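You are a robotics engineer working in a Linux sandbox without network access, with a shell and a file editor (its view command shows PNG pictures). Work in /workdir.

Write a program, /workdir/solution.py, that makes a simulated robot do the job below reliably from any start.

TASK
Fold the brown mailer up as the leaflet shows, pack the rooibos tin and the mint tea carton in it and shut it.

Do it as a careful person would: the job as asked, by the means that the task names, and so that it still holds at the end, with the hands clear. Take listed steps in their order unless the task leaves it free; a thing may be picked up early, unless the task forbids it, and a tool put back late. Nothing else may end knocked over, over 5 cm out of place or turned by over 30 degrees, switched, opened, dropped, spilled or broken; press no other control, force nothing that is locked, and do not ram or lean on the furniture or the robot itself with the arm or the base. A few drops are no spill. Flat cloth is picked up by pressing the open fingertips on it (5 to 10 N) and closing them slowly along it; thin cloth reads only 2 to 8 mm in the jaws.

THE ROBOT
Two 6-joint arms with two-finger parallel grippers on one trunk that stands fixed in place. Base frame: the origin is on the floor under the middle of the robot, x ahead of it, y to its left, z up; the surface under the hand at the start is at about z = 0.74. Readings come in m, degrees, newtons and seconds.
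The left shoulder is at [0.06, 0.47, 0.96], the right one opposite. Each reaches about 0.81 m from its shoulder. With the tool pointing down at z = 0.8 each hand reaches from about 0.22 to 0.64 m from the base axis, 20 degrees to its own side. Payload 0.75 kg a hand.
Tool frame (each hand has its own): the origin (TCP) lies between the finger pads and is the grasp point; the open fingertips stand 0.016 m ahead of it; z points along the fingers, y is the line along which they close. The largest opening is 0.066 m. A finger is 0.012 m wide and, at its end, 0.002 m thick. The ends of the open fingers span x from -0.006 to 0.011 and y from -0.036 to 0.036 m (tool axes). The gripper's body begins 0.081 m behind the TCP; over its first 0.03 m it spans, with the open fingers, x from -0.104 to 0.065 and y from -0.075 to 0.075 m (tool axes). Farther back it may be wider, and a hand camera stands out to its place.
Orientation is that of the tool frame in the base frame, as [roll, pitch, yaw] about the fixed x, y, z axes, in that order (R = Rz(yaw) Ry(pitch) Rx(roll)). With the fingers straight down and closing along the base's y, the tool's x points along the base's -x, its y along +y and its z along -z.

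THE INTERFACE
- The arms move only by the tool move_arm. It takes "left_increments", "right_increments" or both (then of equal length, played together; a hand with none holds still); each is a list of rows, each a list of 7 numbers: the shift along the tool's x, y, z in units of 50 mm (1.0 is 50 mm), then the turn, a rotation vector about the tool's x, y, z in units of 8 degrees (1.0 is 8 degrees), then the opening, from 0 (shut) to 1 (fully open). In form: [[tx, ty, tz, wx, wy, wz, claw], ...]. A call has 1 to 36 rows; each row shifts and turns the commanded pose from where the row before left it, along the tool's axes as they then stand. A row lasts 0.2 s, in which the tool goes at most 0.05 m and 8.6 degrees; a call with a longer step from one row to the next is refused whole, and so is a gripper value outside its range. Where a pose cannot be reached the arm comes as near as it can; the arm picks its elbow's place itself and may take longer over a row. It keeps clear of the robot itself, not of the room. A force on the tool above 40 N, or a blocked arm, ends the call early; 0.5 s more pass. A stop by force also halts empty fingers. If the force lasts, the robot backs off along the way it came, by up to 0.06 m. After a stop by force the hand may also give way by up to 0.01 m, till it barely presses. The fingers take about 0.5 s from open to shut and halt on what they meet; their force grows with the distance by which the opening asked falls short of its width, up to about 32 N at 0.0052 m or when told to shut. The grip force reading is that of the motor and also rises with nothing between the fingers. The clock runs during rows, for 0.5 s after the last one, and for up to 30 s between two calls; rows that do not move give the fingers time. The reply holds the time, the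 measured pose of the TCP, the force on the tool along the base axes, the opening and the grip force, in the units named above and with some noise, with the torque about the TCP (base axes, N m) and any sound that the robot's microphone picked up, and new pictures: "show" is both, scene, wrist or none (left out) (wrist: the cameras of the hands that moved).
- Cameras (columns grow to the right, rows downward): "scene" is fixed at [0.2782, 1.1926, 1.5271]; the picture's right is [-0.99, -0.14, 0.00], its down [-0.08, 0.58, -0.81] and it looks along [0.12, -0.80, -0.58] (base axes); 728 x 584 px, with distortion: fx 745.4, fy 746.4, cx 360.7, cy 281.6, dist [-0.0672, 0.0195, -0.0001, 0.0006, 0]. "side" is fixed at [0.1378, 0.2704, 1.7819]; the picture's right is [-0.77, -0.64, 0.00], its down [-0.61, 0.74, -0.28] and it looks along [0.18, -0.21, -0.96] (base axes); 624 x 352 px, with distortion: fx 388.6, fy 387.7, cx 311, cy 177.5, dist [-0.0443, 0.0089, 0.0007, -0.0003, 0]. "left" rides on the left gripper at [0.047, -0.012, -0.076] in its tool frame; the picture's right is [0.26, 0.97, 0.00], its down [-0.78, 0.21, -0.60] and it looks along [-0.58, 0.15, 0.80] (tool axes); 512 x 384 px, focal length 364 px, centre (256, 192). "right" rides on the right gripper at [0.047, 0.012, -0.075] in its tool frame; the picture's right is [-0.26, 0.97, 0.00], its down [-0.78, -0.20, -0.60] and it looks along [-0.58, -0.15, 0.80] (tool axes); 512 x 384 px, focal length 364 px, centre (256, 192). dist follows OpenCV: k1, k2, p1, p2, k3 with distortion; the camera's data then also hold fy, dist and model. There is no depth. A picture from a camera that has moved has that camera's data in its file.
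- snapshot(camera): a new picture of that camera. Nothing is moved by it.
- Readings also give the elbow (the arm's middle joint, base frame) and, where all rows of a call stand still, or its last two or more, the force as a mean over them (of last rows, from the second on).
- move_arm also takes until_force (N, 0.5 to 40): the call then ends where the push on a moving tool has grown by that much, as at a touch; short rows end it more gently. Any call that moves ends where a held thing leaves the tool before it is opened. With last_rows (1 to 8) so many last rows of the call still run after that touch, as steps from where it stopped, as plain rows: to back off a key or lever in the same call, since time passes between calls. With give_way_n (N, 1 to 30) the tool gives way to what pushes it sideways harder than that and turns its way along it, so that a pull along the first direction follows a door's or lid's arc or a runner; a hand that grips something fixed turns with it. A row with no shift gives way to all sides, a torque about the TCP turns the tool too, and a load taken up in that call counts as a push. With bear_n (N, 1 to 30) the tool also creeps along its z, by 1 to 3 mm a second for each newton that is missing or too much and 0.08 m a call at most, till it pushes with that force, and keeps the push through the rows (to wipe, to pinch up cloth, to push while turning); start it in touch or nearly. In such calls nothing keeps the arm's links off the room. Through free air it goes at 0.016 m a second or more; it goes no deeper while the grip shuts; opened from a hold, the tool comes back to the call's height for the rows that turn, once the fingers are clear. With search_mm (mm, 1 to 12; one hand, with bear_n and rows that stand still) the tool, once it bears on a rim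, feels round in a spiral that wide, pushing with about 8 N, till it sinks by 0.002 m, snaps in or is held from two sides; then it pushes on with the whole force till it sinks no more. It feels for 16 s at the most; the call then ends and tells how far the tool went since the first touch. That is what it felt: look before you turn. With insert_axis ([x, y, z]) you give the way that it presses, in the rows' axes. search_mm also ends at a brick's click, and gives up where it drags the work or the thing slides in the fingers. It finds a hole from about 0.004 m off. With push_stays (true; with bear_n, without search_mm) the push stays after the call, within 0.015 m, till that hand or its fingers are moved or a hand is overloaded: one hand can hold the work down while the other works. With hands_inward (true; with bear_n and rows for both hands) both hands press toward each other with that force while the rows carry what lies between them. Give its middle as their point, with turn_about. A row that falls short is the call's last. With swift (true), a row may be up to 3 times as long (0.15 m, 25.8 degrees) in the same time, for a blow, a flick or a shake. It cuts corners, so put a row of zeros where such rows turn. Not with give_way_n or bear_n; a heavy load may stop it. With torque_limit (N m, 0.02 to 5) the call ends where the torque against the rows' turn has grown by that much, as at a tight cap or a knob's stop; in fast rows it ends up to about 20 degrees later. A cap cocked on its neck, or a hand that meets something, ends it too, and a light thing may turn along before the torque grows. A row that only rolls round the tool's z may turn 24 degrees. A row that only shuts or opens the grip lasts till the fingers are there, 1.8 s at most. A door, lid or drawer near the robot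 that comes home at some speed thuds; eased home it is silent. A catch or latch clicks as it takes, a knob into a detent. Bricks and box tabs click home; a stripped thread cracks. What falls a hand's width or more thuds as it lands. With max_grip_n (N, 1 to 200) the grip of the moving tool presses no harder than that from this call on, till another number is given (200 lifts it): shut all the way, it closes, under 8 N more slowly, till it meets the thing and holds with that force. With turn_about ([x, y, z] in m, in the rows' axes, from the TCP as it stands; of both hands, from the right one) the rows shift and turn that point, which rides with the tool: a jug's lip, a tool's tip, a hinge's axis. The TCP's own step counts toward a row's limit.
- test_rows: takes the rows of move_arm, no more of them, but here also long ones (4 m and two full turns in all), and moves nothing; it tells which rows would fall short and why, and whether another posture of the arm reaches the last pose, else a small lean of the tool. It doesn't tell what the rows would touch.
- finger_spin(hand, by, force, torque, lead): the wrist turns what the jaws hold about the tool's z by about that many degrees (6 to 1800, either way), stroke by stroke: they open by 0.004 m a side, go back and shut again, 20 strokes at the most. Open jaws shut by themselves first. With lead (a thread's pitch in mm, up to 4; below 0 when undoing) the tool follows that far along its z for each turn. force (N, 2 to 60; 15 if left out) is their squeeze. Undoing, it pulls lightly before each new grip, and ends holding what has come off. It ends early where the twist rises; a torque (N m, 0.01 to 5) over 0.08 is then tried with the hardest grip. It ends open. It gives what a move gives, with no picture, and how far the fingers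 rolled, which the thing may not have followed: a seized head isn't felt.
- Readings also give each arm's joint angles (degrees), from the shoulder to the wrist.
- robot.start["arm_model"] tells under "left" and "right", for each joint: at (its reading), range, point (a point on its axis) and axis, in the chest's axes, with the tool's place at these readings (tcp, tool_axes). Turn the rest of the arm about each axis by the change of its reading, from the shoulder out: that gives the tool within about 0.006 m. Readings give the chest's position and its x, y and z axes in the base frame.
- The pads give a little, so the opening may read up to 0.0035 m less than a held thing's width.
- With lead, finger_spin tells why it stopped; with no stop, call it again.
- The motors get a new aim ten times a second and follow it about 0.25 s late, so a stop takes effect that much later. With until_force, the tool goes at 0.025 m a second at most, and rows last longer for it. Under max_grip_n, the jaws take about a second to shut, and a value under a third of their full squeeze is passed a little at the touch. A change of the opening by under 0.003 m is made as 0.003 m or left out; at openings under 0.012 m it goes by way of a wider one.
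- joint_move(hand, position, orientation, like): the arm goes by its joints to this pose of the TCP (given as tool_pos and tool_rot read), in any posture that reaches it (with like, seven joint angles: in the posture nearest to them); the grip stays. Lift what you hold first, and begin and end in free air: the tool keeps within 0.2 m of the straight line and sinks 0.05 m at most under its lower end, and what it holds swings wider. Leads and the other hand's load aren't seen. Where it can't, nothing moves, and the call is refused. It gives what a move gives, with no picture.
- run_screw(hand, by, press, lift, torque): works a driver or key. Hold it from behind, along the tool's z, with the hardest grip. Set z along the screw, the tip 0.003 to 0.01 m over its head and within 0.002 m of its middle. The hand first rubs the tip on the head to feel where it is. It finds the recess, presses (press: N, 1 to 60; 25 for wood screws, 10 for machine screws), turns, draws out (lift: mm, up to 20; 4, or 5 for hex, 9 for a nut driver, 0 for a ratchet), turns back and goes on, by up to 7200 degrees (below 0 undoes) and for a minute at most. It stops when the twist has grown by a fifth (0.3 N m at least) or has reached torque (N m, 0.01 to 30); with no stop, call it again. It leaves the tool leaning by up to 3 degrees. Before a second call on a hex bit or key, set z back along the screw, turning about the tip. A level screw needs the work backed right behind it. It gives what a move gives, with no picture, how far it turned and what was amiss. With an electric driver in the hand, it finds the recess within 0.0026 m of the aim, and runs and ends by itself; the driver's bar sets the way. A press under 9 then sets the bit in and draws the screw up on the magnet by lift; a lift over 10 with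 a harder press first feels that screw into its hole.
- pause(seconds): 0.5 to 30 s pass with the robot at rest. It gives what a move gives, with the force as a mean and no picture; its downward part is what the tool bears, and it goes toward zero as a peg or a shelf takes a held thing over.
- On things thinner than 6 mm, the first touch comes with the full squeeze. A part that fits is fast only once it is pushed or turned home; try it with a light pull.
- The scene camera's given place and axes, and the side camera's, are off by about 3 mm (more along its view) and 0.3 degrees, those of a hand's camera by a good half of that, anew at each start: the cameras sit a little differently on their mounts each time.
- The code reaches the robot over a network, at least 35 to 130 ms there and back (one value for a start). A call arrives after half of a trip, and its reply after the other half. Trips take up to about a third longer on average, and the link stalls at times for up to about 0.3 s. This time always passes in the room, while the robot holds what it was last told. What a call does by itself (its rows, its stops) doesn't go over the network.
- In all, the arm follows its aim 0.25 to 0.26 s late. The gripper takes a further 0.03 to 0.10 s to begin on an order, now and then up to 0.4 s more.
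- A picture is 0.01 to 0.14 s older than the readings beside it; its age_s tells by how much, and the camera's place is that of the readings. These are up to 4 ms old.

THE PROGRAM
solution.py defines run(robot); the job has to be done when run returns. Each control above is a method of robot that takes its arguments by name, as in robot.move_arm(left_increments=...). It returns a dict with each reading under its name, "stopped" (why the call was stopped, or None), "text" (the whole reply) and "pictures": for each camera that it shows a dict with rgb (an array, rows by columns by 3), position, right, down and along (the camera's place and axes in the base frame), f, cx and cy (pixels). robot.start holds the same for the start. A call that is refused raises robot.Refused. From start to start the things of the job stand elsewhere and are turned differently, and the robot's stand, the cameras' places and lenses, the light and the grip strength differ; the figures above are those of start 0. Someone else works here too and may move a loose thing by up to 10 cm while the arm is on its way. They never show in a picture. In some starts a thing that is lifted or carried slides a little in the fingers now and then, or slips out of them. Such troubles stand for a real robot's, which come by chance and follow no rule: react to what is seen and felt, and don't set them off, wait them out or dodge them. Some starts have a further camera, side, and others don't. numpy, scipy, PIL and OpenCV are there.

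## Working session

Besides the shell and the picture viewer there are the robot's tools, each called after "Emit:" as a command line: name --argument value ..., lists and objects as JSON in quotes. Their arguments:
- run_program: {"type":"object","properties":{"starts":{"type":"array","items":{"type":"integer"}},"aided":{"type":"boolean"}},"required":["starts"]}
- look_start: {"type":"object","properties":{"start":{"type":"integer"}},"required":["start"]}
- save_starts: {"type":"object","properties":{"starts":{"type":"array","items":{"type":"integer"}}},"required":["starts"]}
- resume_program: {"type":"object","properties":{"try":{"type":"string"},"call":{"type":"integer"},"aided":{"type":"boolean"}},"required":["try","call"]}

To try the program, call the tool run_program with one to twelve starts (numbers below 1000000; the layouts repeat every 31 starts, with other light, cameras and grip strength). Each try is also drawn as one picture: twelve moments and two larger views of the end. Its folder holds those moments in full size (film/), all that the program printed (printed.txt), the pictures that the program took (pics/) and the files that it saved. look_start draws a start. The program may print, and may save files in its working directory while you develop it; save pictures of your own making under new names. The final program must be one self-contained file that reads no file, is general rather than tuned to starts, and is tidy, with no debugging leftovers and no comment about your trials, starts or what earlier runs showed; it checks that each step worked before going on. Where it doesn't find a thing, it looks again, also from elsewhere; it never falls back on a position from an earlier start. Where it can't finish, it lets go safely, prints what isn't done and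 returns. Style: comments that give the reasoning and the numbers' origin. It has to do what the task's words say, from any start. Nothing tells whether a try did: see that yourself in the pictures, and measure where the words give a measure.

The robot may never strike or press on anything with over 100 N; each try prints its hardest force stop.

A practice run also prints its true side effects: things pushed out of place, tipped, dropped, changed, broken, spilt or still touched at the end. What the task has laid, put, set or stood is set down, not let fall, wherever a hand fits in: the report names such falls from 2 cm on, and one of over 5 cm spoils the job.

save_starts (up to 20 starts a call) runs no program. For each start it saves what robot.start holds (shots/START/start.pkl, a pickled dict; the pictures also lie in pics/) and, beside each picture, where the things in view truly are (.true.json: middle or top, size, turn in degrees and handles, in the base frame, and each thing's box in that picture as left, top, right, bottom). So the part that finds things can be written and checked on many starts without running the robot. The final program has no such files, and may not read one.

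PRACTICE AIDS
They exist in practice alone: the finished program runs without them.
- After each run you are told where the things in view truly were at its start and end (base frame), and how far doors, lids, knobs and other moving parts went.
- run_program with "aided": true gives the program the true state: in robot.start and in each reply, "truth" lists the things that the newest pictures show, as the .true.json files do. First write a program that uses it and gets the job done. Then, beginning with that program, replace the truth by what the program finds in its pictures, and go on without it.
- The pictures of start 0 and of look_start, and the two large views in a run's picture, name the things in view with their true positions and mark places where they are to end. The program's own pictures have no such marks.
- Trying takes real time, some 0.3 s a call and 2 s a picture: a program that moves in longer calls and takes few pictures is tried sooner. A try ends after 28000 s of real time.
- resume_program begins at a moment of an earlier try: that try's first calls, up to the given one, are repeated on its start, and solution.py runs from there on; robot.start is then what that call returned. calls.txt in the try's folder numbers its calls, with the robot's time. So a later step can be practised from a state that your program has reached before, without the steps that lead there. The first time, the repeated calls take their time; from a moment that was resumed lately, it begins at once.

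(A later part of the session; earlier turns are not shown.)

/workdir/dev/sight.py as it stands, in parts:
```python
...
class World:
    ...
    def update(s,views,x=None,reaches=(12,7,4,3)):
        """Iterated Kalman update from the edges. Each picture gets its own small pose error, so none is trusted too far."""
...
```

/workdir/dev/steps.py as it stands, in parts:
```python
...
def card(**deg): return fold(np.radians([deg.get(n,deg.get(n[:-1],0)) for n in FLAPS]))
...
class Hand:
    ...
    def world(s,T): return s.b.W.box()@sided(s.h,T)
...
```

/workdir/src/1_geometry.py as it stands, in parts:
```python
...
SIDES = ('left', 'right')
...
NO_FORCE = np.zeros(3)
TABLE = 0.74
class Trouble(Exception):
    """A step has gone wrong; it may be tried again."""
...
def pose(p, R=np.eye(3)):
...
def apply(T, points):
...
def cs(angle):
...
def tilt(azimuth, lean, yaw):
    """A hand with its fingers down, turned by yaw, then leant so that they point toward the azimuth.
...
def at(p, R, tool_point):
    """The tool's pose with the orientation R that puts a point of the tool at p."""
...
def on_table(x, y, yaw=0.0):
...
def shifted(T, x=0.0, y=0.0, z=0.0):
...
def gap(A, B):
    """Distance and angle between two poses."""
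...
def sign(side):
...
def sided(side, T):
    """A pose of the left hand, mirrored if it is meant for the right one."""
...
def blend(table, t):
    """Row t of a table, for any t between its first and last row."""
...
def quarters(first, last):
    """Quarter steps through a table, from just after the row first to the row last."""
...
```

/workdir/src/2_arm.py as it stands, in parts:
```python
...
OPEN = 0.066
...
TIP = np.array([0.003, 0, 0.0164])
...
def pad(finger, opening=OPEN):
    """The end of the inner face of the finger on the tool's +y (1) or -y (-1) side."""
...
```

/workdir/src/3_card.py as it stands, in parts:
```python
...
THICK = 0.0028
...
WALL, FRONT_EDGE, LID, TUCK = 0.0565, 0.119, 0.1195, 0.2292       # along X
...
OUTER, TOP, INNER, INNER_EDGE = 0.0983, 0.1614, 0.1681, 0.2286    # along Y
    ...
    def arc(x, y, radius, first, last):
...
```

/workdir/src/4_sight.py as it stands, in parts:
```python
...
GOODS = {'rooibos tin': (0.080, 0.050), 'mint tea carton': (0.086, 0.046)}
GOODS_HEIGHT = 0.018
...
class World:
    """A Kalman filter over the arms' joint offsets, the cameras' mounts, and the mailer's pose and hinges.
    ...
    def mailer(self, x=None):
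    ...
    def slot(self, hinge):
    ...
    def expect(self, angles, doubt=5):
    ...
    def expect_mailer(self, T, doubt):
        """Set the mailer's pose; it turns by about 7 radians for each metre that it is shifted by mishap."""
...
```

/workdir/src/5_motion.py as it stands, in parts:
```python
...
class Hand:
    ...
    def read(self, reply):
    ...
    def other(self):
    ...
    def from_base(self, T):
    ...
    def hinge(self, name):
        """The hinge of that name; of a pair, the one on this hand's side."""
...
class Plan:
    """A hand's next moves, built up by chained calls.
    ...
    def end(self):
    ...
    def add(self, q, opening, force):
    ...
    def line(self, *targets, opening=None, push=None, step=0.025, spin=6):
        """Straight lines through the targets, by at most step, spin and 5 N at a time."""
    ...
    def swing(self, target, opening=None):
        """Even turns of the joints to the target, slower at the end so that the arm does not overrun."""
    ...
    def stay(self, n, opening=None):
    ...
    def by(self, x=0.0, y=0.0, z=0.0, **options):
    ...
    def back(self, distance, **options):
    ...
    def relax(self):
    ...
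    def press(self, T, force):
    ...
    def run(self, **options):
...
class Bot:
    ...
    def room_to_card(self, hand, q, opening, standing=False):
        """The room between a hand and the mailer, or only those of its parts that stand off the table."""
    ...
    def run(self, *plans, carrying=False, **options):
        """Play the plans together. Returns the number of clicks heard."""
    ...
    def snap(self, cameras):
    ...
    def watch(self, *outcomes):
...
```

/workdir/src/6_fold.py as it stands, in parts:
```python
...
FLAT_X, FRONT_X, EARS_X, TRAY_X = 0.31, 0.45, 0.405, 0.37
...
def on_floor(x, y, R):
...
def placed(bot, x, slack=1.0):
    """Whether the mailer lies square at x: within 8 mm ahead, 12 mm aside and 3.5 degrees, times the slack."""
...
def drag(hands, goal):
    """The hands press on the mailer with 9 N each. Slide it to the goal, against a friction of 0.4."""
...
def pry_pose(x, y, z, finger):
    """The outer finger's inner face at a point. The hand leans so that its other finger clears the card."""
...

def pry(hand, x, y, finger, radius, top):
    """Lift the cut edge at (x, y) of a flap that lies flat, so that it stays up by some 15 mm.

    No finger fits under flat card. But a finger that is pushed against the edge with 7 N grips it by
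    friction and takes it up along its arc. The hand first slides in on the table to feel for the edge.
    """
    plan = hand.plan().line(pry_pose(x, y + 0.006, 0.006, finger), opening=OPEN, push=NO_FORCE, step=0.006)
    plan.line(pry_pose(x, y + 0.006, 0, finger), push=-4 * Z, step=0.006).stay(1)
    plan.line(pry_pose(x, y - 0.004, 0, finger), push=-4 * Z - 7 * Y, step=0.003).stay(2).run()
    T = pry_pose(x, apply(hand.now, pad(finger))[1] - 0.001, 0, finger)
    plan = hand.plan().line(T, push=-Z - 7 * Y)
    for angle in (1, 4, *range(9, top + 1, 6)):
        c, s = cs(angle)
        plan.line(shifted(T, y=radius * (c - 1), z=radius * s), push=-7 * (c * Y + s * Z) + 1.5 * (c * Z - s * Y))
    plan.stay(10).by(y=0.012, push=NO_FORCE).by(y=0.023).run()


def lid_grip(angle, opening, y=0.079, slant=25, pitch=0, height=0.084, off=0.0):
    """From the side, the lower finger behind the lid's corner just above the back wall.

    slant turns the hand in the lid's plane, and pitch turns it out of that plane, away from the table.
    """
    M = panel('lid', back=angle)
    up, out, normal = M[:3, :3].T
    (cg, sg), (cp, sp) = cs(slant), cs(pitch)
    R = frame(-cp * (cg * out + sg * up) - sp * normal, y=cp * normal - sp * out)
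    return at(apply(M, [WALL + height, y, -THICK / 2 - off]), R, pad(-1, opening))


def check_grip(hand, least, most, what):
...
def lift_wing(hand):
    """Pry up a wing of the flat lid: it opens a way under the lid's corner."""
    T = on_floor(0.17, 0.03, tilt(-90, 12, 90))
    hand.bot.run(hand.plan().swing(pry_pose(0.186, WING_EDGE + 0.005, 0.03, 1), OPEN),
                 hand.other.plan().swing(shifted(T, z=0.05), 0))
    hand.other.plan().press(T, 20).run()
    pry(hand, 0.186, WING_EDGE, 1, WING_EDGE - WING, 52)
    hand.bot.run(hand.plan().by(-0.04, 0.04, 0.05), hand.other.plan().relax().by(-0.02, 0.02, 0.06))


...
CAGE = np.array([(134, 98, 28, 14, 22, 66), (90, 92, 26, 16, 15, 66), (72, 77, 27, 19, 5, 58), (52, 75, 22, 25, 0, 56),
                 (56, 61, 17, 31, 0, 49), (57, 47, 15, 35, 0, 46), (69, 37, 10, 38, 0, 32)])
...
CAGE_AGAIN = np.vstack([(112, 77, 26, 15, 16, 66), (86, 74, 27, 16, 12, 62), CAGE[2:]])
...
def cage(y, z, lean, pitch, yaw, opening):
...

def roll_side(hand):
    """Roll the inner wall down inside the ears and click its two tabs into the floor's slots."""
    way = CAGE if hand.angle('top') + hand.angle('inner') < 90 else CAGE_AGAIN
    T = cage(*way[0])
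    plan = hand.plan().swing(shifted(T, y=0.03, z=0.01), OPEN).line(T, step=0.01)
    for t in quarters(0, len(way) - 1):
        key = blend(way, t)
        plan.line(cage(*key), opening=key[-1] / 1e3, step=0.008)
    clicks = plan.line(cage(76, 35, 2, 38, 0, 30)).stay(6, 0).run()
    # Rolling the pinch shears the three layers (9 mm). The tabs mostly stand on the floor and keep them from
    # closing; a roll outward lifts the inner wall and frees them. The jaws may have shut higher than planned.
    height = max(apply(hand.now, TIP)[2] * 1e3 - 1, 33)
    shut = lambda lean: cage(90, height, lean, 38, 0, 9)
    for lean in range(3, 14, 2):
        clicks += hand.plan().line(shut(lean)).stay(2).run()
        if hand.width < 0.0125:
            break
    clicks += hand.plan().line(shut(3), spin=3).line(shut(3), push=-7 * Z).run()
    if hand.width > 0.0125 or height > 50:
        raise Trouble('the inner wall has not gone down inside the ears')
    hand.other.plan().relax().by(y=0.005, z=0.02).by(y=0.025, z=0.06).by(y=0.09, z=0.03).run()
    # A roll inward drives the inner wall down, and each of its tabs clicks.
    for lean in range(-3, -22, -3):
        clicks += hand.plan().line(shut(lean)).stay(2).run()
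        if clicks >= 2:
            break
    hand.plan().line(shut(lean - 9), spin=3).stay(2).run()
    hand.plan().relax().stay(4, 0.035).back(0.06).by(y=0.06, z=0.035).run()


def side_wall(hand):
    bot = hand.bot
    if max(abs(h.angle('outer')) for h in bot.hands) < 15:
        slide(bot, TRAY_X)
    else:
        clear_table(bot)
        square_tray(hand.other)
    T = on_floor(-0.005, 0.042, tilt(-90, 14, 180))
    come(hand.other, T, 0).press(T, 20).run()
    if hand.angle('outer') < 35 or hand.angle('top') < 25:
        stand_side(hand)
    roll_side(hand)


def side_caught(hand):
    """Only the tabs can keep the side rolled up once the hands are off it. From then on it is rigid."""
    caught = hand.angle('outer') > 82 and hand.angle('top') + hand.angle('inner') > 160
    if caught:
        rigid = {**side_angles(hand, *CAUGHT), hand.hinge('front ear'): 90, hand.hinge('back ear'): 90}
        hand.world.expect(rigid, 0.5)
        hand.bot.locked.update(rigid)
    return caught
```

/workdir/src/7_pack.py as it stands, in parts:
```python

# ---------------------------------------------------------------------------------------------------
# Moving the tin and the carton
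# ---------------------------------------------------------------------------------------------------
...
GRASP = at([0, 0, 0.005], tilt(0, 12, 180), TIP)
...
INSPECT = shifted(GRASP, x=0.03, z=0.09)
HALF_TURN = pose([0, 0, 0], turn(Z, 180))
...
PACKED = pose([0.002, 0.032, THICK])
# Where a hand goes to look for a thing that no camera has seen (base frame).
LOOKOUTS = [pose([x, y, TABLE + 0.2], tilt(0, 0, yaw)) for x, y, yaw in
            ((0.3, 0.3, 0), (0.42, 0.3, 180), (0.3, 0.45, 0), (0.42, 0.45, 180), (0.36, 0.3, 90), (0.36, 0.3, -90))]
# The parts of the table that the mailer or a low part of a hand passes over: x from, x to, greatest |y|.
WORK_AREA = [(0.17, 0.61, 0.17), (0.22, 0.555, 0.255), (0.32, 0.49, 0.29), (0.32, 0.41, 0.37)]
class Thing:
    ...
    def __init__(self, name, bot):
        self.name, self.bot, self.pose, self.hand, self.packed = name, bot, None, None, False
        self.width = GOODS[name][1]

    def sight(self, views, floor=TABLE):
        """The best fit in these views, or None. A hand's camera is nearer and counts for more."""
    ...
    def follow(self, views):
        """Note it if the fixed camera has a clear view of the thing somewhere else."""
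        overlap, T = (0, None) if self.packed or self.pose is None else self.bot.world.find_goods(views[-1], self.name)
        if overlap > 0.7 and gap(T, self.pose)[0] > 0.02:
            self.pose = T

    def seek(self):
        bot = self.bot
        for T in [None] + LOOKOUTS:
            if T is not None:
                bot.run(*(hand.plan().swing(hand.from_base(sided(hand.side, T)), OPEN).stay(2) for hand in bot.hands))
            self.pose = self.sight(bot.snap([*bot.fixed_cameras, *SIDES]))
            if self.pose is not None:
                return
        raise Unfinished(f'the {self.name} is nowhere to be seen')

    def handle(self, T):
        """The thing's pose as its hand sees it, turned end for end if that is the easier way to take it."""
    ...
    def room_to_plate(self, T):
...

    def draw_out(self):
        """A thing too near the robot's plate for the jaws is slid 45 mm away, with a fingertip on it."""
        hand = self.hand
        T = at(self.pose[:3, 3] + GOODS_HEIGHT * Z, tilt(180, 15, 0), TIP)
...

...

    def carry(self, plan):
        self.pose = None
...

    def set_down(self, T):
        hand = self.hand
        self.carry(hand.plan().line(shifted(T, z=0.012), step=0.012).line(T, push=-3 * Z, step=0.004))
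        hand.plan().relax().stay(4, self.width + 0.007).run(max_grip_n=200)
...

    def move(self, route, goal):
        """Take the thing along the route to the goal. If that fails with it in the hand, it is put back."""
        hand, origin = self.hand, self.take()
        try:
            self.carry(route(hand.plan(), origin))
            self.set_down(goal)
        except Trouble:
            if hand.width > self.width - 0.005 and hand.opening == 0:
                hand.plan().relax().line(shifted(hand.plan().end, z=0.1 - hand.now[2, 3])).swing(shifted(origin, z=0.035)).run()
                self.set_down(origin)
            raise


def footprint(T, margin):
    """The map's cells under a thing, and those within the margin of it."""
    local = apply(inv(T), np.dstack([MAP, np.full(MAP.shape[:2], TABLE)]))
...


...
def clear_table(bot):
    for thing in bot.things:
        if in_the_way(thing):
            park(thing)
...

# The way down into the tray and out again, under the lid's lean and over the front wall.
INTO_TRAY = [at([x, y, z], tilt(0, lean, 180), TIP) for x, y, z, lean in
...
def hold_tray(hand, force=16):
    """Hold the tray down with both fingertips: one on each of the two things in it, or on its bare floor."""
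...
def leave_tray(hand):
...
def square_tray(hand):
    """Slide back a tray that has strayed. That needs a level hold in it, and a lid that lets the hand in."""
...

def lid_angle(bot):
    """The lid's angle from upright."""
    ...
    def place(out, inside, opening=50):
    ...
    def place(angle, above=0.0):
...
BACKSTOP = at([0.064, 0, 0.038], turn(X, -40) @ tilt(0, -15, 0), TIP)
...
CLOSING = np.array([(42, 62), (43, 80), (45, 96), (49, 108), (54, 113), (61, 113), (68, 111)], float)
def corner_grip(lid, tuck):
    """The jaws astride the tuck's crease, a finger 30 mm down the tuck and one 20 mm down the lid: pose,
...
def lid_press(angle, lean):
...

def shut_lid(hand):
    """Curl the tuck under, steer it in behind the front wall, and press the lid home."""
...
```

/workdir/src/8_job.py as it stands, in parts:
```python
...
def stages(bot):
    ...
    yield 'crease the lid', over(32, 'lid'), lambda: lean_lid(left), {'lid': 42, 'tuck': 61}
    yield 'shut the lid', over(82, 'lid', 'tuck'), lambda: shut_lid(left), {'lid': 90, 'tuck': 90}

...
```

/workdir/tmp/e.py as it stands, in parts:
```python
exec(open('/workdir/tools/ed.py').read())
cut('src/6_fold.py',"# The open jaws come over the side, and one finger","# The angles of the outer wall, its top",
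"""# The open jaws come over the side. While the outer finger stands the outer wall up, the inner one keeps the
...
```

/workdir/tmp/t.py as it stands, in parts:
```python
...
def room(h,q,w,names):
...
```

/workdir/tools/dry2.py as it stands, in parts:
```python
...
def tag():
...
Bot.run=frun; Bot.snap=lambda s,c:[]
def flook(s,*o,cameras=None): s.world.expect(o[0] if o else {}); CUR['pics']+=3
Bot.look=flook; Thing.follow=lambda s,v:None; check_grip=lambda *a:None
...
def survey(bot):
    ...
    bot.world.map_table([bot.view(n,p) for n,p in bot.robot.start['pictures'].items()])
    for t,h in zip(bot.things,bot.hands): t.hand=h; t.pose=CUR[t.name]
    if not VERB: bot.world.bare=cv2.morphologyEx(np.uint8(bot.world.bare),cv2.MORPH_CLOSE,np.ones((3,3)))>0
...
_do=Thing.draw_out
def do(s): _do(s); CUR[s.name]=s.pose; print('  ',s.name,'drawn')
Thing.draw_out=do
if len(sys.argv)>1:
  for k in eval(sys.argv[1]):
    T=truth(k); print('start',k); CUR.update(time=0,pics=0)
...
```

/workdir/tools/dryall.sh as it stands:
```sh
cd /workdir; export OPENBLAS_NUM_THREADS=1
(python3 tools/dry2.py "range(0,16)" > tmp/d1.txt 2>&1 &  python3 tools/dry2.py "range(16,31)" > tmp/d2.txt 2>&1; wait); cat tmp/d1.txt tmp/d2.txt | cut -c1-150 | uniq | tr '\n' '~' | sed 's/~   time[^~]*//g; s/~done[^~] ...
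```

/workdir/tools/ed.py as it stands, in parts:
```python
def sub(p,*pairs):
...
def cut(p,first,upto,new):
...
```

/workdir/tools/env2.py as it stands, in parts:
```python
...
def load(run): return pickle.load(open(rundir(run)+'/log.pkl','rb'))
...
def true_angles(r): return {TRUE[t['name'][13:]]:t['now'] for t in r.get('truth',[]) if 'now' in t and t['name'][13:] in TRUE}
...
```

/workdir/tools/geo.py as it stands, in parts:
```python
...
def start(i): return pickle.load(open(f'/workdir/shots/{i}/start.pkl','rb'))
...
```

```bash
cd /workdir; export OPENBLAS_NUM_THREADS=1; cat tools/ed.py; python3 - <<'E'
exec(open('tools/ed.py').read())
# ---- pry
cut('src/6_fold.py','def pry(hand','def lid_grip(','''def pry(hand, x, y, finger, radius, top):
    """Lift the cut edge at (x, y) of a flap that lies flat, so that it stays up by some 15 mm.

    No finger fits under flat card. But a finger that is pushed against the edge with 7 N grips it by
    friction and takes it up along its arc. A finger that is 1 mm too high would ride over the edge, so the
    hand first feels for the table, and then slides in on it to feel for the edge.
    """
    plan = hand.plan().line(pry_pose(x, y + 0.006, 0.006, finger), opening=OPEN, push=NO_FORCE, step=0.006)
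    plan.line(pry_pose(x, y + 0.006, 0, finger), push=-9 * Z, step=0.006).stay(1).run()
    z = min(apply(hand.now, pad(finger))[2], 0)
    plan = hand.plan().line(pry_pose(x, y + 0.006, z, finger), push=-5 * Z)
    plan.line(pry_pose(x, y - 0.004, z, finger), push=-5 * Z - 8 * Y, step=0.003).stay(2).run()
    T = pry_pose(x, apply(hand.now, pad(finger))[1] - 0.001, z, finger)
    plan = hand.plan().line(T, push=-Z - 7 * Y)
    for angle in (1, 4, *range(9, top + 1, 6)):
        c, s = cs(angle)
        plan.line(shifted(T, y=radius * (c - 1), z=radius * s), push=-7 * (c * Y + s * Z) + 1.5 * (c * Z - s * Y))
    plan.stay(10).by(y=0.012, push=NO_FORCE).by(y=0.023).run()


''')
cut('src/6_fold.py','def roll_side(hand)','def side_wall(hand)','''def follow_cage(plan, way):
    for t in quarters(0, len(way) - 1):
        key = blend(way, t)
        plan.line(cage(*key), opening=key[-1] / 1e3, step=0.008)
    return plan


def roll_side(hand):
    """Roll the inner wall down inside the ears and click its two tabs into the floor's slots."""
    way = CAGE if hand.angle('top') + hand.angle('inner') < 90 else CAGE_AGAIN
    T = cage(*way[0])
    plan = follow_cage(hand.plan().swing(shifted(T, y=0.03, z=0.01), OPEN).line(T, step=0.01), way)
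    clicks = plan.line(cage(76, 35, 2, 38, 0, 30)).stay(6, 0).run()
    # Rolling the pinch shears the three layers (9 mm). The tabs mostly stand on the floor and keep them from
    # closing; a roll outward lifts the inner wall and frees them. The jaws may have shut higher than planned.
    height = max(apply(hand.now, TIP)[2] * 1e3 - 1, 33)
    shut = lambda lean: cage(90, height, lean, 38, 0, 9)
    for lean in range(3, 14, 2):
        clicks += hand.plan().line(shut(lean)).stay(2).run()
        if hand.width < 0.0125:
            break
    clicks += hand.plan().line(shut(3), spin=3).line(shut(3), push=-7 * Z).run()
    if hand.width < 0.0125 and height < 50:
        # The holder makes room. A roll inward drives the inner wall down, and each of its tabs clicks.
        hand.other.plan().relax().by(y=0.005, z=0.02).by(y=0.025, z=0.06).by(y=0.09, z=0.03).run()
        for lean in range(-3, -22, -3):
            clicks += hand.plan().line(shut(lean)).stay(2).run()
            if clicks >= 2:
                break
        hand.plan().line(shut(lean - 9), spin=3).stay(2).run()
    if clicks:
        hand.plan().relax().stay(4, 0.035).back(0.06).by(y=0.06, z=0.035).run()
    else:  # the side will spring open, and would hook a hand that went straight out
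        plan = hand.plan().relax().line(cage(76, 35, 2, 38, 0, 30), opening=0.03, spin=3)
        follow_cage(plan, CAGE_AGAIN[::-1]).by(y=0.04, z=0.02).run()
        raise Trouble('the tabs have not clicked')


''')
sub('src/6_fold.py',("        square_tray(hand.other)\n","        square_tray(bot)\n"),
 ("T = on_floor(0.17, 0.03, tilt(-90, 12, 90))","T = on_floor(0.165, 0.03, tilt(-60, 20, 90))"))
E
grep -n "square_tray" src/*.py
```

```text
def sub(p,*pairs):
    p='/workdir/'+p; s=open(p).read()
    for a,b in pairs:
        assert s.count(a)==1,(p,a,s.count(a)); s=s.replace(a,b)
    open(p,'w').write(s)
def cut(p,first,upto,new):
    p='/workdir/'+p; s=open(p).read(); assert s.count(first)==1,(first,s.count(first)); a=s.index(first); b=s.index(upto,a+1) if upto else len(s)
    open(p,'w').write(s[:a]+new+s[b:])
src/6_fold.py:441:        square_tray(bot)
src/7_pack.py:183:    square_tray(hand)
src/7_pack.py:209:def square_tray(hand):
src/7_pack.py:232:    square_tray(hand.other)
src/7_pack.py:252:    square_tray(hand.other)
src/7_pack.py:267:    square_tray(hand)
```

```bash
cd /workdir; export OPENBLAS_NUM_THREADS=1; python3 - <<'E'
exec(open('tools/ed.py').read())
p='src/7_pack.py'
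sub(p,("""# Where a hand goes to look for a thing that no camera has seen (base frame).
LOOKOUTS = [pose([x, y, TABLE + 0.2], tilt(0, 0, yaw)) for x, y, yaw in
            ((0.3, 0.3, 0), (0.42, 0.3, 180), (0.3, 0.45, 0), (0.42, 0.45, 180), (0.36, 0.3, 90), (0.36, 0.3, -90))]
""","""# The way down into the tray and out again, under the lid's lean and over the walls, and a view into it.
INTO_TRAY = [at([x, y, z], tilt(0, lean, 180), TIP) for x, y, z, lean in
             ((-0.03, 0.14, 0.12, 28), (-0.025, 0, 0.085, 28), (-0.015, 0, 0.045, 19))]
LOOK_IN = at([-0.02, 0.01, 0.12], tilt(0, 28, 180), TIP)
# Where a hand goes to look for a thing that no camera has seen (base frame).
LOOKOUTS = [pose([x, y, TABLE + 0.17], tilt(0, 0, yaw)) for x, y, yaw in
            ((0.3, 0.3, 0), (0.42, 0.3, 160), (0.33, 0.42, 0), (0.42, 0.42, 140), (0.36, 0.3, 90), (0.36, 0.3, -90))]
"""),
("self.name, self.bot, self.pose, self.hand, self.packed = name, bot, None, None, False\n        self.width = GOODS[name][1]",
 "self.name, self.bot, self.width = name, bot, GOODS[name][1]\n        self.pose = self.hand = None\n        self.in_tray = self.packed = False"),
("(0, None) if self.packed or self.pose is None else","(0, None) if self.in_tray or self.pose is None else"),
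("""        bot = self.bot
        for T in [None] + LOOKOUTS:
            if T is not None:
                bot.run(*(hand.plan().swing(hand.from_base(sided(hand.side, T)), OPEN).stay(2) for hand in bot.hands))
""","""        bot = self.bot
        for T in [None] + LOOKOUTS:
            for hand in bot.hands if T is not None else ():
                with suppress(Trouble):
                    hand.plan().swing(hand.from_base(sided(hand.side, T)), OPEN).stay(2).run()
"""))
cut(p,'    def draw_out(self)','    def carry(self','''    def draw_out(self, R, shift):
        """Slide a thing that the jaws cannot get at, with a fingertip on it."""
        hand = self.hand
        T = at(self.pose[:3, 3] + GOODS_HEIGHT * Z, R, TIP)
        plan = hand.plan().swing(hand.from_base(shifted(T, *shift[:2], 0.09)), 0).line(hand.from_base(shifted(T, z=0.07)))
        plan.press(hand.from_base(T), 6).line(hand.from_base(shifted(T, *shift)), step=0.008).relax().by(z=0.07).run()
        self.pose = shifted(self.pose, *shift)

    def locate(self):
        """Bring the hand over the thing and look, until the thing is where the hand expects it.

        Returns its pose as the hand sees it. Once the tray is folded, a thing that was lost may lie in it.
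        """
        hand, bot = self.hand, self.bot
        nearest = lambda T: min((hand.from_base(self.pose) @ half for half in (np.eye(4), HALF_TURN)),
                                key=lambda way: gap(way, T)[1])
        for _ in range(6):
            if self.in_tray or (self.pose is None and bot.locked):
                look_in(hand.plan().swing(INTO_TRAY[0], OPEN))
                if self.in_tray:
                    return nearest(PACKED)
            if self.pose is None:
                self.seek()
            T = self.handle(self.pose)
            if bot.room_to_card(hand, hand.plan().swing(T @ GRASP).q, OPEN, standing=True) < 0.003:
                self.draw_out(tilt(0, 12, 180), 0.06 * np.sign(self.pose[1, 3] - bot.world.mailer()[1, 3]) * Y)
                continue
            hand.plan().swing(shifted(T @ INSPECT, z=0.02), OPEN).line(T @ INSPECT).stay(2).run()
            self.pose = self.sight(bot.snap([hand.side]))
            if self.pose is not None and gap(nearest(T), T)[0] < 0.015 and gap(nearest(T), T)[1] < 20:
                if self.room_to_plate(nearest(T)) > 0.01:
                    return nearest(T)
                self.draw_out(tilt(180, 15, 0), 0.045 * X)
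        raise Trouble(f'the {self.name} is not seen clearly')

    def take(self):
        """Grip the thing with 15 N, which does not dent the carton. Returns the pose that it was taken at."""
        hand, T = self.hand, self.locate() @ GRASP
        plan = hand.plan().line(INTO_TRAY[1], opening=self.width + 0.012) if self.in_tray else hand.plan()
        plan.line(shifted(T, z=0.035)).line(T, step=0.008).stay(1)
        if self.in_tray and min(self.bot.room_to_card(hand, q, w, standing=True) for q, w, _ in plan.steps) < -0.004:
            raise Trouble(f'the jaws do not fit round the {self.name}')
        plan.run()
        hand.plan().stay(7, 0).run(max_grip_n=15)
        check_grip(hand, self.width - 0.005, self.width + 0.003, 'the ' + self.name)
        return T

''')
cut(p,'    def move(self, route','def footprint(','''    def move(self, route, goal):
        """Take the thing along the route to the goal. If that fails with it in the hand, it is put back."""
        hand, origin = self.hand, self.take()
        try:
            self.carry(route(hand.plan(), origin))
            self.set_down(goal)
        except Trouble:
            if hand.width > self.width - 0.005 and hand.opening == 0:
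                plan = hand.plan().relax()
                plan.by(z=0.1 - plan.end[2, 3]).line(shifted(origin, z=0.1 - origin[2, 3])).run()
                self.set_down(origin)
            raise


''')
sub(p,("hand.plan().line(shifted(T, z=0.012), step=0.012)","hand.plan().line(shifted(T, z=0.012), step=0.012)"))
cut(p,'# The way down into the tray and out again, under the lid\'s lean and over the front wall.','# ---------------------------------------------------------------------------------------------------\n# Closing','''def look_in(plan):
    """End a plan with a look into the tray. Note what lies in it, and what of that lies in its place.

    A thing that is more than 11 mm or 15 degrees off would be in the way of a wing or of the tuck flap.
    """
    hand = plan.hand
    plan.line(LOOK_IN).stay(2).run()
    views = hand.bot.snap([hand.side])
    for thing in hand.bot.things:
        T = thing.sight(views, TABLE + THICK)
        if T is not None and (abs(hand.from_base(T)[:2, 3]) < [WALL, OUTER]).all():
            distance, angle = gap(thing.hand.from_base(T), PACKED)
            thing.pose, thing.in_tray, thing.packed = T, True, distance < 0.011 and abs(angle - 90) > 75
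        elif thing.in_tray:
            thing.pose, thing.in_tray, thing.packed = None, False, False
    hand.plan().line(INTO_TRAY[0]).run()


def pack(thing):
    hand, T = thing.hand, PACKED @ GRASP

    def route(plan, origin):
        plan.line(shifted(origin, z=0.01))
        if not thing.in_tray:
            plan.line(shifted(origin, z=0.035)).swing(shifted(T, -0.04, 0.23, 0.095))
            plan.line(shifted(T, -0.035, 0.1, 0.092), shifted(T, -0.012, 0, 0.092), shifted(T, -0.003, 0, 0.06))
        return plan

    square_tray(thing.bot)
    thing.move(route, T)
    thing.in_tray = True
    look_in(hand.plan().line(shifted(T, -0.012, 0, 0.09)))


''')
cut(p,'def square_tray(hand)','def lid_angle(','''def square_tray(bot):
    """Slide back a tray that has strayed. That needs a level hold in it, and a lid that lets the hand in."""
    level = all(thing.packed for thing in bot.things) or not any(thing.in_tray for thing in bot.things)
    for _ in range(3):
        if placed(bot, TRAY_X, 1.5) or not level or lid_angle(bot) > 15:
            return
        hand = bot.left if bot.world.mailer()[1, 3] > 0 else bot.right
        hold_tray(hand, 9)
        drag([hand], on_table(TRAY_X, 0))
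        leave_tray(hand).run()
        bot.watch()


''')
s=open(p).read().replace('square_tray(hand.other)','square_tray(hand.bot)').replace('    square_tray(hand)\n','    square_tray(hand.bot)\n'); open(p,'w').write(s)
cut(p,'def shut_lid(hand)',None,'''def curl_tuck(hand):
    """Curl the tuck under and steer it in behind the front wall."""
    bot, backer, way = hand.bot, hand.other, CLOSING.copy()
    way[0] = lid_angle(bot), hand.angle('tuck')
    T, opening, _ = corner_grip(*way[0])
    bot.run(hand.plan().swing(shifted(T, y=0.14, z=0.04), opening).line(shifted(T, z=0.04), shifted(T, z=0.012)),
            backer.plan().swing(shifted(BACKSTOP, 0.025, 0.12, 0.03), OPEN))
    bot.run(hand.plan().line(T, step=0.008),
            backer.plan().line(shifted(BACKSTOP, 0.012, 0.01), BACKSTOP, step=0.01))
    correction = np.zeros(3)
    for i in range(len(way) - 1):
        plan, backing = hand.plan(), backer.plan()
        for t in quarters(i, i + 1):
            T, opening, force = corner_grip(*blend(way, t))
            plan.line(shifted(T, *correction), opening=opening, push=0.7 * force)
            backing.line(BACKSTOP, push=-np.clip(0.7 * force[0], 1, 4) * X)
        bot.run(plan.stay(1), backing)
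        # The arm is soft and the creases' force is known only roughly, so what it lags by is added.
        correction = np.clip(correction + 0.7 * (apply(T, TIP) - apply(hand.now, TIP)) * [1, 0, 1], -0.02, 0.02)
    bot.run(hand.plan().line(lid_press(71, 35), lid_press(74, 20), opening=0.05, push=-3 * Z, step=0.006),
            backer.plan().relax())


def shut_lid(hand):
    """Press the lid home. It stays down by more than 70 degrees only if the tuck is in already."""
    bot, backer = hand.bot, hand.other
    curl = lid_angle(bot) < 70
    if curl:
        curl_tuck(hand)
    else:
        hand.plan().swing(shifted(lid_press(74, 20), z=0.05), 0.05).line(lid_press(74, 20)).run()
    plan = hand.plan()
    for angle, lean, force in ((78, 15, 4), (82, 10, 5), (86, 8, 6), (90, 8, 7), (92, 8, 10)):
        plan.line(lid_press(angle, lean), push=-force * Z, step=0.006)
    plan.stay(15).relax().by(z=0.05, step=0.01).run()
    if curl:
        backer.plan().line(shifted(BACKSTOP, 0.012, 0.01), shifted(BACKSTOP, 0.025, 0.12, 0.03)).run()
''')
sub('src/8_job.py',("    for thing in bot.things:\n        yield f'pack the","    for thing in bot.things * 2:  # twice, since the second thing may push the first aside\n        yield f'pack the"),
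 ("yield 'shut the lid', over(82, 'lid', 'tuck'), lambda: shut_lid(left), {'lid': 90, 'tuck': 90}",
  "yield ('shut the lid', lambda: lid_angle(bot) > 85 and world.angle('tuck') > 80, lambda: shut_lid(left),\n           {'lid': 90, 'tuck': 90}, {'lid': 50, 'tuck': 65})"))
E
grep -h "look ok" runs/082_start2/out.txt runs/083_start7/out.txt runs/085_start8/out.txt | grep lid= | cut -c1-150; grep -h -B1 -A12 "== shut" runs/082_start2/out.txt | cut -c1-170
```

```text
  look ok le+ri+sc mis 0.04 1s box(382 3 3) err(0 5 1) lid=43/43 tuck=60
  look ok le+ri+sc mis 0.01 2s box(380 0 -1) err(0 5 1) lid=92/92 tuck=90
  look ok le+ri+sc mis 0.04 1s box(379 -1 1) err(-3 -1 -0) lid=43 tuck=63
  look ok le+ri+sc mis 0.01 1s box(378 -4 -1) err(-3 -1 0) lid=92 tuck=90
  look ok le+ri+sc mis 0.00 1s box(366 -2 -3) err(3 1 0) lid=43/43 tuck=59/56 Rwing=90/96
  look ok le+ri+sc mis 0.00 1s box(361 -13 -4) err(3 0 -0) lid=81/81 tuck=90/97 Lwing=95/102 Rwing=90/96
  look ok le+ri+sc mis 0.00 1s box(336 -20 -1) err(3 1 -0) lid=83/82 tuck=90/97 Lwing=95/115 Rwing=90/96
  look ok le+ri+sc mis 0.00 1s box(336 -20 -1) err(3 1 -0) lid=83/82 tuck=89/97 Lwing=95/115 Rwing=90/96
  look ok le+ri+sc mis 0.04 1s box(382 3 3) err(0 5 1) lid=43/43 tuck=60
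== shut the lid from #328 t=864
#329 shut_lid l -26 10 161 w45.0 r 96 126 83 e -0 -4 4 w65.9
#330 shut_lid l -25 10 149 w45.0 r 70 5 52 e -1 -4 3 w65.9
#331 shut_lid l -27 8 148 w42.5 r 70 6 53 e -1 -3 3 w65.9 | tuck=70 lid=47
#332 shut_lid l -28 7 141 w36.0 r 72 8 53 e 0 -2 3 w65.9 | box(384 -1 1) tuck=90 lid=49
#333 shut_lid l -32 7 132 w33.5 r 72 9 55 e 1 -1 5 w65.9 | tuck=102 lid=54
#334 shut_lid l -38 7 117 e -2 1 -4 w31.0 r 73 9 55 e 1 -1 6 w65.9 | rooi(383 34 4 -180) tuck=109 lid=62
#335 shut_lid l -43 9 111 w31.0 r 73 9 56 e 2 -1 6 w65.9 | rooi(385 35 3 179) mint(386 -35 3 -1) box(386 0 -2) tuck=106
#336 shut_lid l -47 9 98 w31.0 r 73 9 56 e 2 -1 7 w65.9 | lid=70
#337 shut_lid l -58 -2 96 w50.0 r 73 7 57 e 2 -2 8 w65.9 | rooi(378 31 3 179) mint(380 -40 3 0) box(379 -5 -2) tuck=101 lid=74
#338 shut_lid l -61 1 75 e -1 4 -1 w49.7 | tuck=88 lid=92
#339 shut_lid l 9 251 118 w65.9 r -12 247 122 w65.9
#340 watch l 11 251 119 w65.9 r -13 248 122 w65.9
```

```bash
cd /workdir; export OPENBLAS_NUM_THREADS=1; python3 - <<'E'
exec(open('tools/ed.py').read())
p='src/7_pack.py'
cut(p,'    def move(self, route','def footprint(','''    def move(self, route, goal):
        """Take the thing along the route to the goal. If that fails with it in the hand, it is put back."""
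        hand, origin = self.hand, self.take()
        try:
            way = route(hand.plan(), origin)
            self.carry(way)
            self.set_down(goal)
        except Trouble:
            if hand.width > self.width - 0.005 and hand.opening == 0:
                plan = hand.plan().relax()
                if self.pose is None:
                    reached = np.argmin([np.linalg.norm(q - hand.reading) for q, _, _ in way.steps])
                    for step in way.steps[reached::-1]:
                        plan.add(*step)
                plan.run()
                self.set_down(origin)
            raise


''')
s=open('tools/dry2.py').read()
s=s.replace("def flook(s,*o,cameras=None): s.world.expect(o[0] if o else {}); CUR['pics']+=3",
"""RNG=np.random.default_rng(int(time.time()*1e3)%9999)
def flook(s,*o,cameras=None):
    s.world.expect(o[0] if o else {}); CUR['pics']+=3
    if 'r' in sys.argv and cameras is None:
        for x in (FLAT_X,FRONT_X,EARS_X,TRAY_X):
            if placed(s,x,1.5):
                k=1.45 if max(abs(h.angle('outer')) for h in s.hands)>15 else .97; u=RNG.choice([-1,1],3)*k*[.008,.012,3.5]
                s.world.expect_mailer(on_table(x+u[0],u[1],u[2]),.001); break
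    if 'm' in sys.argv and o and RNG.random()<.3:
        a=RNG.uniform(0,7); T=s.world.mailer(); x=np.clip(T[0,3]+.1*np.cos(a),.29,.5); s.world.expect_mailer(on_table(x,T[1,3]+.1*np.sin(a),RNG.uniform(-15,15)),.001); print('  moved',list(o[0])[0],s.world.x[36:39].round(2))""")
s=s.replace("    for t,h in zip(bot.things,bot.hands): t.hand=h;","""    if 'r' in sys.argv:
        for side in SIDES: bot.world.x[World.OFFSETS[side]]=np.radians(RNG.uniform(-1,1,6)*[2,1.1,1.1,4.5,4.5,4.5])
    for t,h in zip(bot.things,bot.hands): t.hand=h;""")
s=s.replace("if len(sys.argv)>1:\n  for k","""_reach=Plan.reaching
def reach(s,T,q):
    try: return _reach(s,T,q)
    except Trouble as e: raise Trouble(f'{e} {tag()} box {s.hand.world.x[36:39].round(3)} room {s.hand.chain.room(q-s.hand.offsets):.0f}')
Plan.reaching=reach
if len(sys.argv)>1:
  for k""")
open('tools/dry2.py','w').write(s)
s=open('tools/dryall.sh').read().replace('16)" >','16)" $1 >').replace('31)" >','31)" $1 >').replace('cut -c1-150','cut -c1-170'); open('tools/dryall.sh','w').write(s)
E
time sh tools/dryall.sh | grep -v OK
```

```text
start 0 mint -> [ 0.265 -0.285] -180
not done, with all that follows it: shut the lid (it has not held after five tries)
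start 1 tin -> [0.26  0.285] 180
not done, with all that follows it: shut the lid (it has not held after five tries)
start 2 tin -> [0.35 0.4 ] 0 mint -> [ 0.54  -0.285] 0
not done, with all that follows it: shut the lid (it has not held after five tries)
start 3 tin -> [0.49 0.32] 180
not done, with all that follows it: shut the lid (it has not held after five tries)
start 4 tin -> [0.48 0.32] 180
not done, with all that follows it: shut the lid (it has not held after five tries)
start 5 tin -> [0.265 0.295] 180
not done, with all that follows it: shut the lid (it has not held after five tries)
start 6 tin -> [0.37 0.4 ] 180 mint -> [ 0.265 -0.315] -180
not done, with all that follows it: shut the lid (it has not held after five tries)
start 7 tin -> [0.245 0.285] 180
Traceback (most recent call last):
  File "/workdir/tools/dry2.py", line 63, in <module>
    run(R); print('   time',round(CUR['time']),'pics',CUR['pics'],flush=True)
    


^^^
  File "/workdir/src/8_job.py", line 91, in run
    attempt(bot, step, outcomes)
    






^^^^^^^^^^^^^^^^^^^^^
  File "/workdir/src/8_job.py", line 78, in attempt
    act()
    


^^
  File "/workdir/src/8_job.py", line 52, in <lambda>
    yield 'raise the back wall', over(78, 'back'), lambda: back_wall(left), {
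                                                           








^^^^^^
  File "/workdir/src/6_fold.py", line 198, in back_wall
    slide(bot, FLAT_X)
    




^^^^^^^^^^^^^
  File "/workdir/src/6_fold.py", line 68, in slide
    clear_table(bot)
    










^^^^^
  File "/workdir/src/7_pack.py", line 176, in clear_table
    park(thing)
    



^^^^^^^
  File "/workdir/src/7_pack.py", line 183, in park
    thing.locate()
    











^^
  File "/workdir/src/7_pack.py", line 106, in locate
    self.draw_out(tilt(180, 15, 0), 0.045 * X)
    












^^^^^^^^^^^^^^^^^^^^^^^^^^^^^
TypeError: do() takes 1 positional argument but 3 were given
start 16 tin -> [0.46  0.325] 180
not done, with all that follows it: shut the lid (it has not held after five tries)
start 17 tin -> [0.265 0.295] 180 mint -> [ 0.46  -0.325] -180
not done, with all that follows it: shut the lid (it has not held after five tries)
start 18 tin -> [0.38 0.4 ] 180 mint -> [ 0.46  -0.325] -180
not done, with all that follows it: shut the lid (it has not held after five tries)
start 19 tin -> [0.265 0.285] 180
not done, with all that follows it: shut the lid (it has not held after five tries)
start 20 mint -> [ 0.26  -0.285] -180
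not done, with all that follows it: shut the lid (it has not held after five tries)
start 21 tin -> [0.265 0.29 ] 180 mint -> [ 0.46 -0.33] -180
not done, with all that follows it: shut the lid (it has not held after five tries)
start 22 tin -> [0.465 0.325] 180
not done, with all that follows it: shut the lid (it has not held after five tries)
start 23 tin -> [0.54  0.285] 180 mint -> [ 0.265 -0.295] -180
not done, with all that follows it: shut the lid (it has not held after five tries)
start 24 mint -> [ 0.335 -0.405] -180
not done, with all that follows it: shut the lid (it has not held after five tries)
start 25 mint -> [ 0.265 -0.315] -180
not done, with all that follows it: shut the lid (it has not held after five tries)
start 26 tin -> [0.61  0.205] 0
not done, with all that follows it: shut the lid (it has not held after five tries)
start 27 tin -> [0.265 0.32 ] 180 mint -> [ 0.475 -0.32 ] 0
not done, with all that follows it: shut the lid (it has not held after five tries)
start 28 tin -> [0.38 0.4 ] 180 mint -> [ 0.48 -0.32] -180
not done, with all that follows it: shut the lid (it has not held after five tries)
start 29 tin -> [0.3 0.4] 180 mint -> [ 0.26  -0.285] -180
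not done, with all that follows it: shut the lid (it has not held after five tries)
start 30 tin -> [0.54  0.285] 0
not done, with all that follows it: shut the lid (it has not held after five tries)
real	1m52.900s
user	2m46.725s
sys	0m0.366s
```

```bash
cd /workdir; export OPENBLAS_NUM_THREADS=1; cat > tmp/t2.py <<'E'
exec(open('/workdir/tools/env2.py').read())
for run in ('082_start2','083_start7','085_start8','085_start1','085_start4','085_start9'):
    L=load(run); W=World(start(0)); out=''
    for l in L[170:]:
        if 'looks' in l and l['tag'].startswith('look<watch'):
            A={}
            for e in L[l['n']-3:l['n']]: A.update(true_angles(e['r']))
            x=l['looks'][-1]['after']; out+=' %.0f/%.0f,%.0f/%.0f'%(np.degrees(x[W.slot('back')]),A.get('back',np.nan),np.degrees(x[W.slot('front')]),A.get('front',np.nan))
    print(run,out)
E
python3 tmp/t2.py
```

```text
082_start2 
083_start7  87/nan,89/nan 84/nan,89/nan 87/nan,88/nan 89/nan,89/nan 89/nan,89/nan 89/nan,90/nan 90/nan,90/nan 89/nan,91/nan 89/nan,90/nan 91/nan,92/nan 91/nan,89/nan
085_start8  84/nan,87/nan 86/nan,87/nan 88/nan,88/nan 88/nan,90/nan 89/nan,89/nan 88/nan,90/nan 89/nan,90/nan 89/nan,90/nan 89/nan,90/nan 88/nan,90/89 89/nan,90/89 89/nan,90/nan 89/nan,90/nan 90/nan,90/nan 90/nan,90/nan 89/nan,90/nan 90/91,91/90 90/89,90/89 91/91,89/90
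085_start1  87/nan,85/nan 84/nan,85/nan 88/nan,88/nan 89/nan,89/nan 89/nan,92/nan 89/nan,92/nan 89/89,92/89 90/89,92/nan 89/89,92/nan 89/89,92/nan
085_start4  88/nan,88/nan 89/nan,90/nan 89/nan,90/nan 89/nan,90/nan 89/89,90/nan 89/89,90/nan 89/89,90/89 89/89,90/89
085_start9  86/nan,88/nan 84/nan,87/nan 86/nan,87/nan 87/nan,88/nan 88/nan,91/nan 88/nan,90/nan 89/nan,90/nan 89/nan,90/nan 89/nan,90/nan 89/nan,91/nan 91/90,92/nan 91/nan,92/89 91/nan,92/89 91/nan,92/89
```

```bash
cd /workdir; export OPENBLAS_NUM_THREADS=1; python3 - <<'E'
exec(open('tools/ed.py').read())
sub('src/6_fold.py',("""hand.hinge('back ear'): 90}
""","""hand.hinge('back ear'): 90}
        if hand.other.hinge('outer') in hand.bot.locked:
            rigid.update(front=90, back=90)
"""))
sub('tools/dry2.py',("def do(s): _do(s);","def do(s,*a): _do(s,*a);"))
E
time sh tools/dryall.sh r | grep -v OK | grep -v "^start [0-9]* \(tin\|mint\)" | sed 's/trouble: the //' | uniq | cut -c1-170 | head -70
```

```text
plate -2 table 20 j1     lift_front:260 l 33 q 79 42 103 -77 54 -133 |q5| 49 jump 4 room 28 clr -2 card 1000
right hand cannot reach [ 0.544 -0.078  0.82 ] line:134/lift_front:262 box [0.442 0.012 0.059] room 1
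plate -2 table 20 j1     withdraw:286 l 3 q 79 42 103 -77 54 -133 |q5| 54 jump 0 room 28 clr -2 card 1000
plate 260 table 26 j1     withdraw:286 r 3 q 25 53 76 78 57 63 |q5| 57 jump 0 room 17 clr -2 card 1000
plate -2 table 20 j1     withdraw:302 l 40 q 20 21 105 29 48 -92 |q5| 48 jump 4 room 28 clr -2 card 1000
plate 15 table 46 j5     roll_side:409/side_wall:446 r 52 q 63 36 106 -63 35 -65 |q5| 4 jump 18 room 15 clr 5 card 1000
right hand cannot reach [ 0.56  -0.101  0.82 ] line:134/lift_front:262 box [ 0.458 -0.012  0.059] room -1
plate 15 table 46 j5     roll_side:409/side_wall:446 r 52 q 63 36 104 -61 34 -65 |q5| 3 jump 18 room 16 clr 5 card 1000
left hand cannot reach [0.33  0.275 0.77 ] line:134/stand_side:383/side_wall:445 box [0.358 0.017 0.089] room 2
jaws do not fit round the rooibos tin
plate -2 table 20 j1     lift_front:260 l 33 q 76 44 99 -70 60 -136 |q5| 53 jump 4 room 26 clr -2 card 1000
plate -2 table 20 j1     lift_front:260 l 33 q 78 44 98 -67 55 -138 |q5| 48 jump 4 room 26 clr -2 card 1000
plate 3 table 37 j1     front_wall:276 l 37 q 73 40 103 -71 52 -139 |q5| 47 jump 4 room 30 clr 3 card 1000
plate 15 table 46 j5     roll_side:409/side_wall:446 r 52 q 64 35 106 -59 38 -63 |q5| 7 jump 18 room 17 clr 5 card 1000
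plate 30 table 46 j5     roll_side:409/side_wall:446 r 52 q 61 36 102 -60 39 -66 |q5| 10 jump 17 room 16 clr 5 card 1000
plate 15 table 46 j5     roll_side:409/side_wall:446 r 52 q 62 35 105 -62 34 -60 |q5| 3 jump 18 room 20 clr 5 card 1000
plate 31 table 46 j5     roll_side:409/side_wall:446 l 52 q 60 35 104 -58 35 -63 |q5| 5 jump 17 room 20 clr 5 card 1000
jaws do not fit round the rooibos tin
right hand cannot reach [ 0.56  -0.101  0.82 ] line:134/lift_front:262 box [ 0.458 -0.012  0.059] room -1
jaws do not fit round the mint tea carton
mailer does not slide into place
plate 3 table 37 j1     front_wall:276 l 37 q 75 43 97 -71 52 -142 |q5| 48 jump 4 room 27 clr 3 card 1000
plate -2 table 20 j1     lift_front:260 l 32 q 78 44 97 -73 61 -140 |q5| 54 jump 4 room 26 clr -2 card 1000
jaws do not fit round the rooibos tin
jaws do not fit round the mint tea carton
not done, with all that follows it: pack the mint tea carton (it has not held after five tries)
plate -2 table 20 j1     lift_front:260 l 32 q 75 42 105 -77 59 -136 |q5| 53 jump 4 room 28 clr -2 card 1000
plate -2 table 20 j1     lift_front:260 l 33 q 77 44 99 -76 55 -140 |q5| 49 jump 4 room 26 clr -2 card 1000
left hand cannot reach [0.387 0.211 0.845] swing:140/roll_side:408/side_wall:446 box [ 0.358  0.017 -0.089] room -1
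right hand cannot reach [ 0.56  -0.101  0.82 ] line:134/lift_front:262 box [ 0.458 -0.012  0.059] room 0
plate 3 table 37 j1     front_wall:276 l 37 q 73 40 104 -72 56 -137 |q5| 52 jump 4 room 30 clr 3 card 1000
jaws do not fit round the rooibos tin
plate 8 table 46 j5     roll_side:409/side_wall:446 l 52 q 62 34 106 -64 38 -61 |q5| 5 jump 19 room 18 clr 5 card 1000
jaws do not fit round the rooibos tin
right hand cannot reach [ 0.56  -0.101  0.82 ] line:134/lift_front:262 box [ 0.458 -0.012  0.059] room 0
plate 3 table 37 j1     front_wall:276 l 36 q 73 41 97 -70 58 -138 |q5| 53 jump 4 room 29 clr 3 card 1000
plate 3 table 37 j1     front_wall:276 l 37 q 72 40 104 -72 51 -140 |q5| 48 jump 4 room 30 clr 3 card 1000
left hand cannot reach [0.41  0.211 0.845] swing:140/roll_side:408/side_wall:446 box [ 0.382  0.017 -0.089] room 2
right hand cannot reach [ 0.553 -0.078  0.823] line:134/lift_front:262 box [0.458 0.012 0.059] room 2
plate 3 table 37 j1     front_wall:276 l 37 q 73 41 96 -76 52 -142 |q5| 48 jump 4 room 29 clr 3 card 1000
plate 3 table 37 j1     front_wall:276 l 37 q 72 39 104 -73 54 -139 |q5| 52 jump 4 room 31 clr 3 card 1000
left hand cannot reach [0.387 0.211 0.845] swing:140/roll_side:408/side_wall:446 box [ 0.358  0.017 -0.089] room -0
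jaws do not fit round the rooibos tin
right hand cannot reach [ 0.56  -0.078  0.82 ] line:134/lift_front:262 box [0.458 0.012 0.059] room -2
plate 30 table 46 j5     roll_side:409/side_wall:446 r 52 q 60 35 102 -64 34 -71 |q5| 5 jump 17 room 12 clr 5 card 1000
jaws do not fit round the rooibos tin
right hand cannot reach [ 0.56  -0.101  0.82 ] line:134/lift_front:262 box [ 0.458 -0.012  0.059] room 1
plate -2 table 20 j1     lift_front:260 l 32 q 78 41 104 -78 59 -133 |q5| 54 jump 4 room 29 clr -2 card 1000
right hand cannot reach [ 0.544 -0.078  0.82 ] line:134/lift_front:262 box [0.442 0.012 0.059] room 2
plate -2 table 20 j1     withdraw:286 l 3 q 78 41 104 -78 59 -133 |q5| 59 jump 0 room 29 clr -2 card 1000
plate 260 table 26 j1     withdraw:286 r 3 q 23 53 75 76 60 60 |q5| 60 jump 0 room 17 clr -2 card 1000
plate -2 table 20 j5     withdraw:302 l 40 q 19 20 106 29 53 -93 |q5| 53 jump 4 room 29 clr -2 card 1000
plate 24 table 46 j5     roll_side:409/side_wall:446 l 53 q 61 33 108 -72 35 -67 |q5| 13 jump 16 room 3 clr 5 card 1000
real	2m34.153s
user	4m59.862s
sys	0m0.617s
```

```bash
cd /workdir; for r in runs/085_* runs/083_start7 runs/083_start12 runs/083_start26; do echo -n "$(basename $r | sed s/_start/-/): "; grep -E "^==|look ok le\+ri\+sc|drag<" $r/out.txt | awk '/^==/{printf " [%s%s]", substr($2,1,2), substr($4,1,2); next} /drag</{d=1; next} {match($0,/box\([^)]*\)/); s=substr($0,RSTART+4,RLENGTH-5); if(d){printf " *%s", s} else if (s!=p) printf " %s;", s; d=0; p=s}' | sed 's/\([0-9]\) \(-\?[0-9]\)/\1,\2/g; s/\([0-9]\) \(-\?[0-9]\)/\1,\2/g' | grep -o "\*[^ ]*\|\[[a-z]*\]" | tr '\n' ' ' | sed 's/\(\[[a-z]*\] \)\+\(\[[a-z]*\]\)/\2/g' | cut -c1-220; echo; done
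```

```text
085-0: [raba] *312,2,-0,313,3,-1; [lifr] *438,1,-0,438,1,0; *451,-0,0,458,0,-2; [fole] *414,1,-1 *405,0,-0,405,-2,-1; [rori] *378,0,-1,379,0,-1; *372,0,-0,369,6,-0; [role] *368,2,3,365,4,7; [role] *367,2,4,372,115,-5; [role] 

085-1: [raba] *311,13,2,312,12,2; *310,-3,-1,312,-0,-2; [lifr] *387,-2,-3 [lifr] *453,1,-0,452,0,-1; [fole] *406,1,-0,403,-2,1; [rori] *372,0,0,374,10,-1; [pami] 

085-10: [raba] *312,-5,2,313,-4,0; [lifr] *437,-0,1,436,-0,0; *452,-0,0,458,0,-1; [fole] *412,-1,-1,413,-0,-1; [fori] *405,-0,0,405,1,0; [rori] *377,0,0,368,2,-3; [rori] 

085-3: [raba] *317,11,3 [raba] 

085-4: [raba] *313,7,3,314,8,2; [lifr] *434,2,1 *451,0,-0,456,1,-1; [fole] *412,-0,-0,411,-3,-0; [rori] *375,-1,-0,375,4,-1; [pami] 

085-6: [raba] *314,-1,-3,316,1,-4; [raba] *312,1,-0,314,2,-1; [lifr] *429,-3,-2,429,-4,-2; *451,-3,-0,451,-6,-2; [fole] *410,-2,-1,412,-4,-0; [rori] *376,-1,1,370,10,-3; [rori] *372,-3,-5,347,1,-11; [rori] *373,-5,-6 *371,-1,-5

085-8: [raba] *310,12,3,309,13,3; *312,-3,-1,312,-2,-2; [lifr] *437,0,-0 *450,-1,0,454,-1,-1; [fole] *411,0,-0,410,-1,0; [rori] *375,-2,0,360,-7,-2; [role] *369,2,5,369,-3,6; [paro] *365,3,4,365,2,4; [fotu] *371,-11,5,369,-13,4

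085-9: [raba] *311,-1,-1,311,-0,-2; [lifr] *436,-1,-2 *452,1,-0,460,-0,-4; [rafr] *452,-0,0,454,-0,-0; [fole] *409,-1,-1,409,-3,-1; [rori] *373,-0,-1,362,8,-4; [role] *368,3,5,365,3,6; [paro] *366,2,4,366,1,4; [pami] 

083-7: [shli] 

083-12: [role] 

083-26: [paro] 
```

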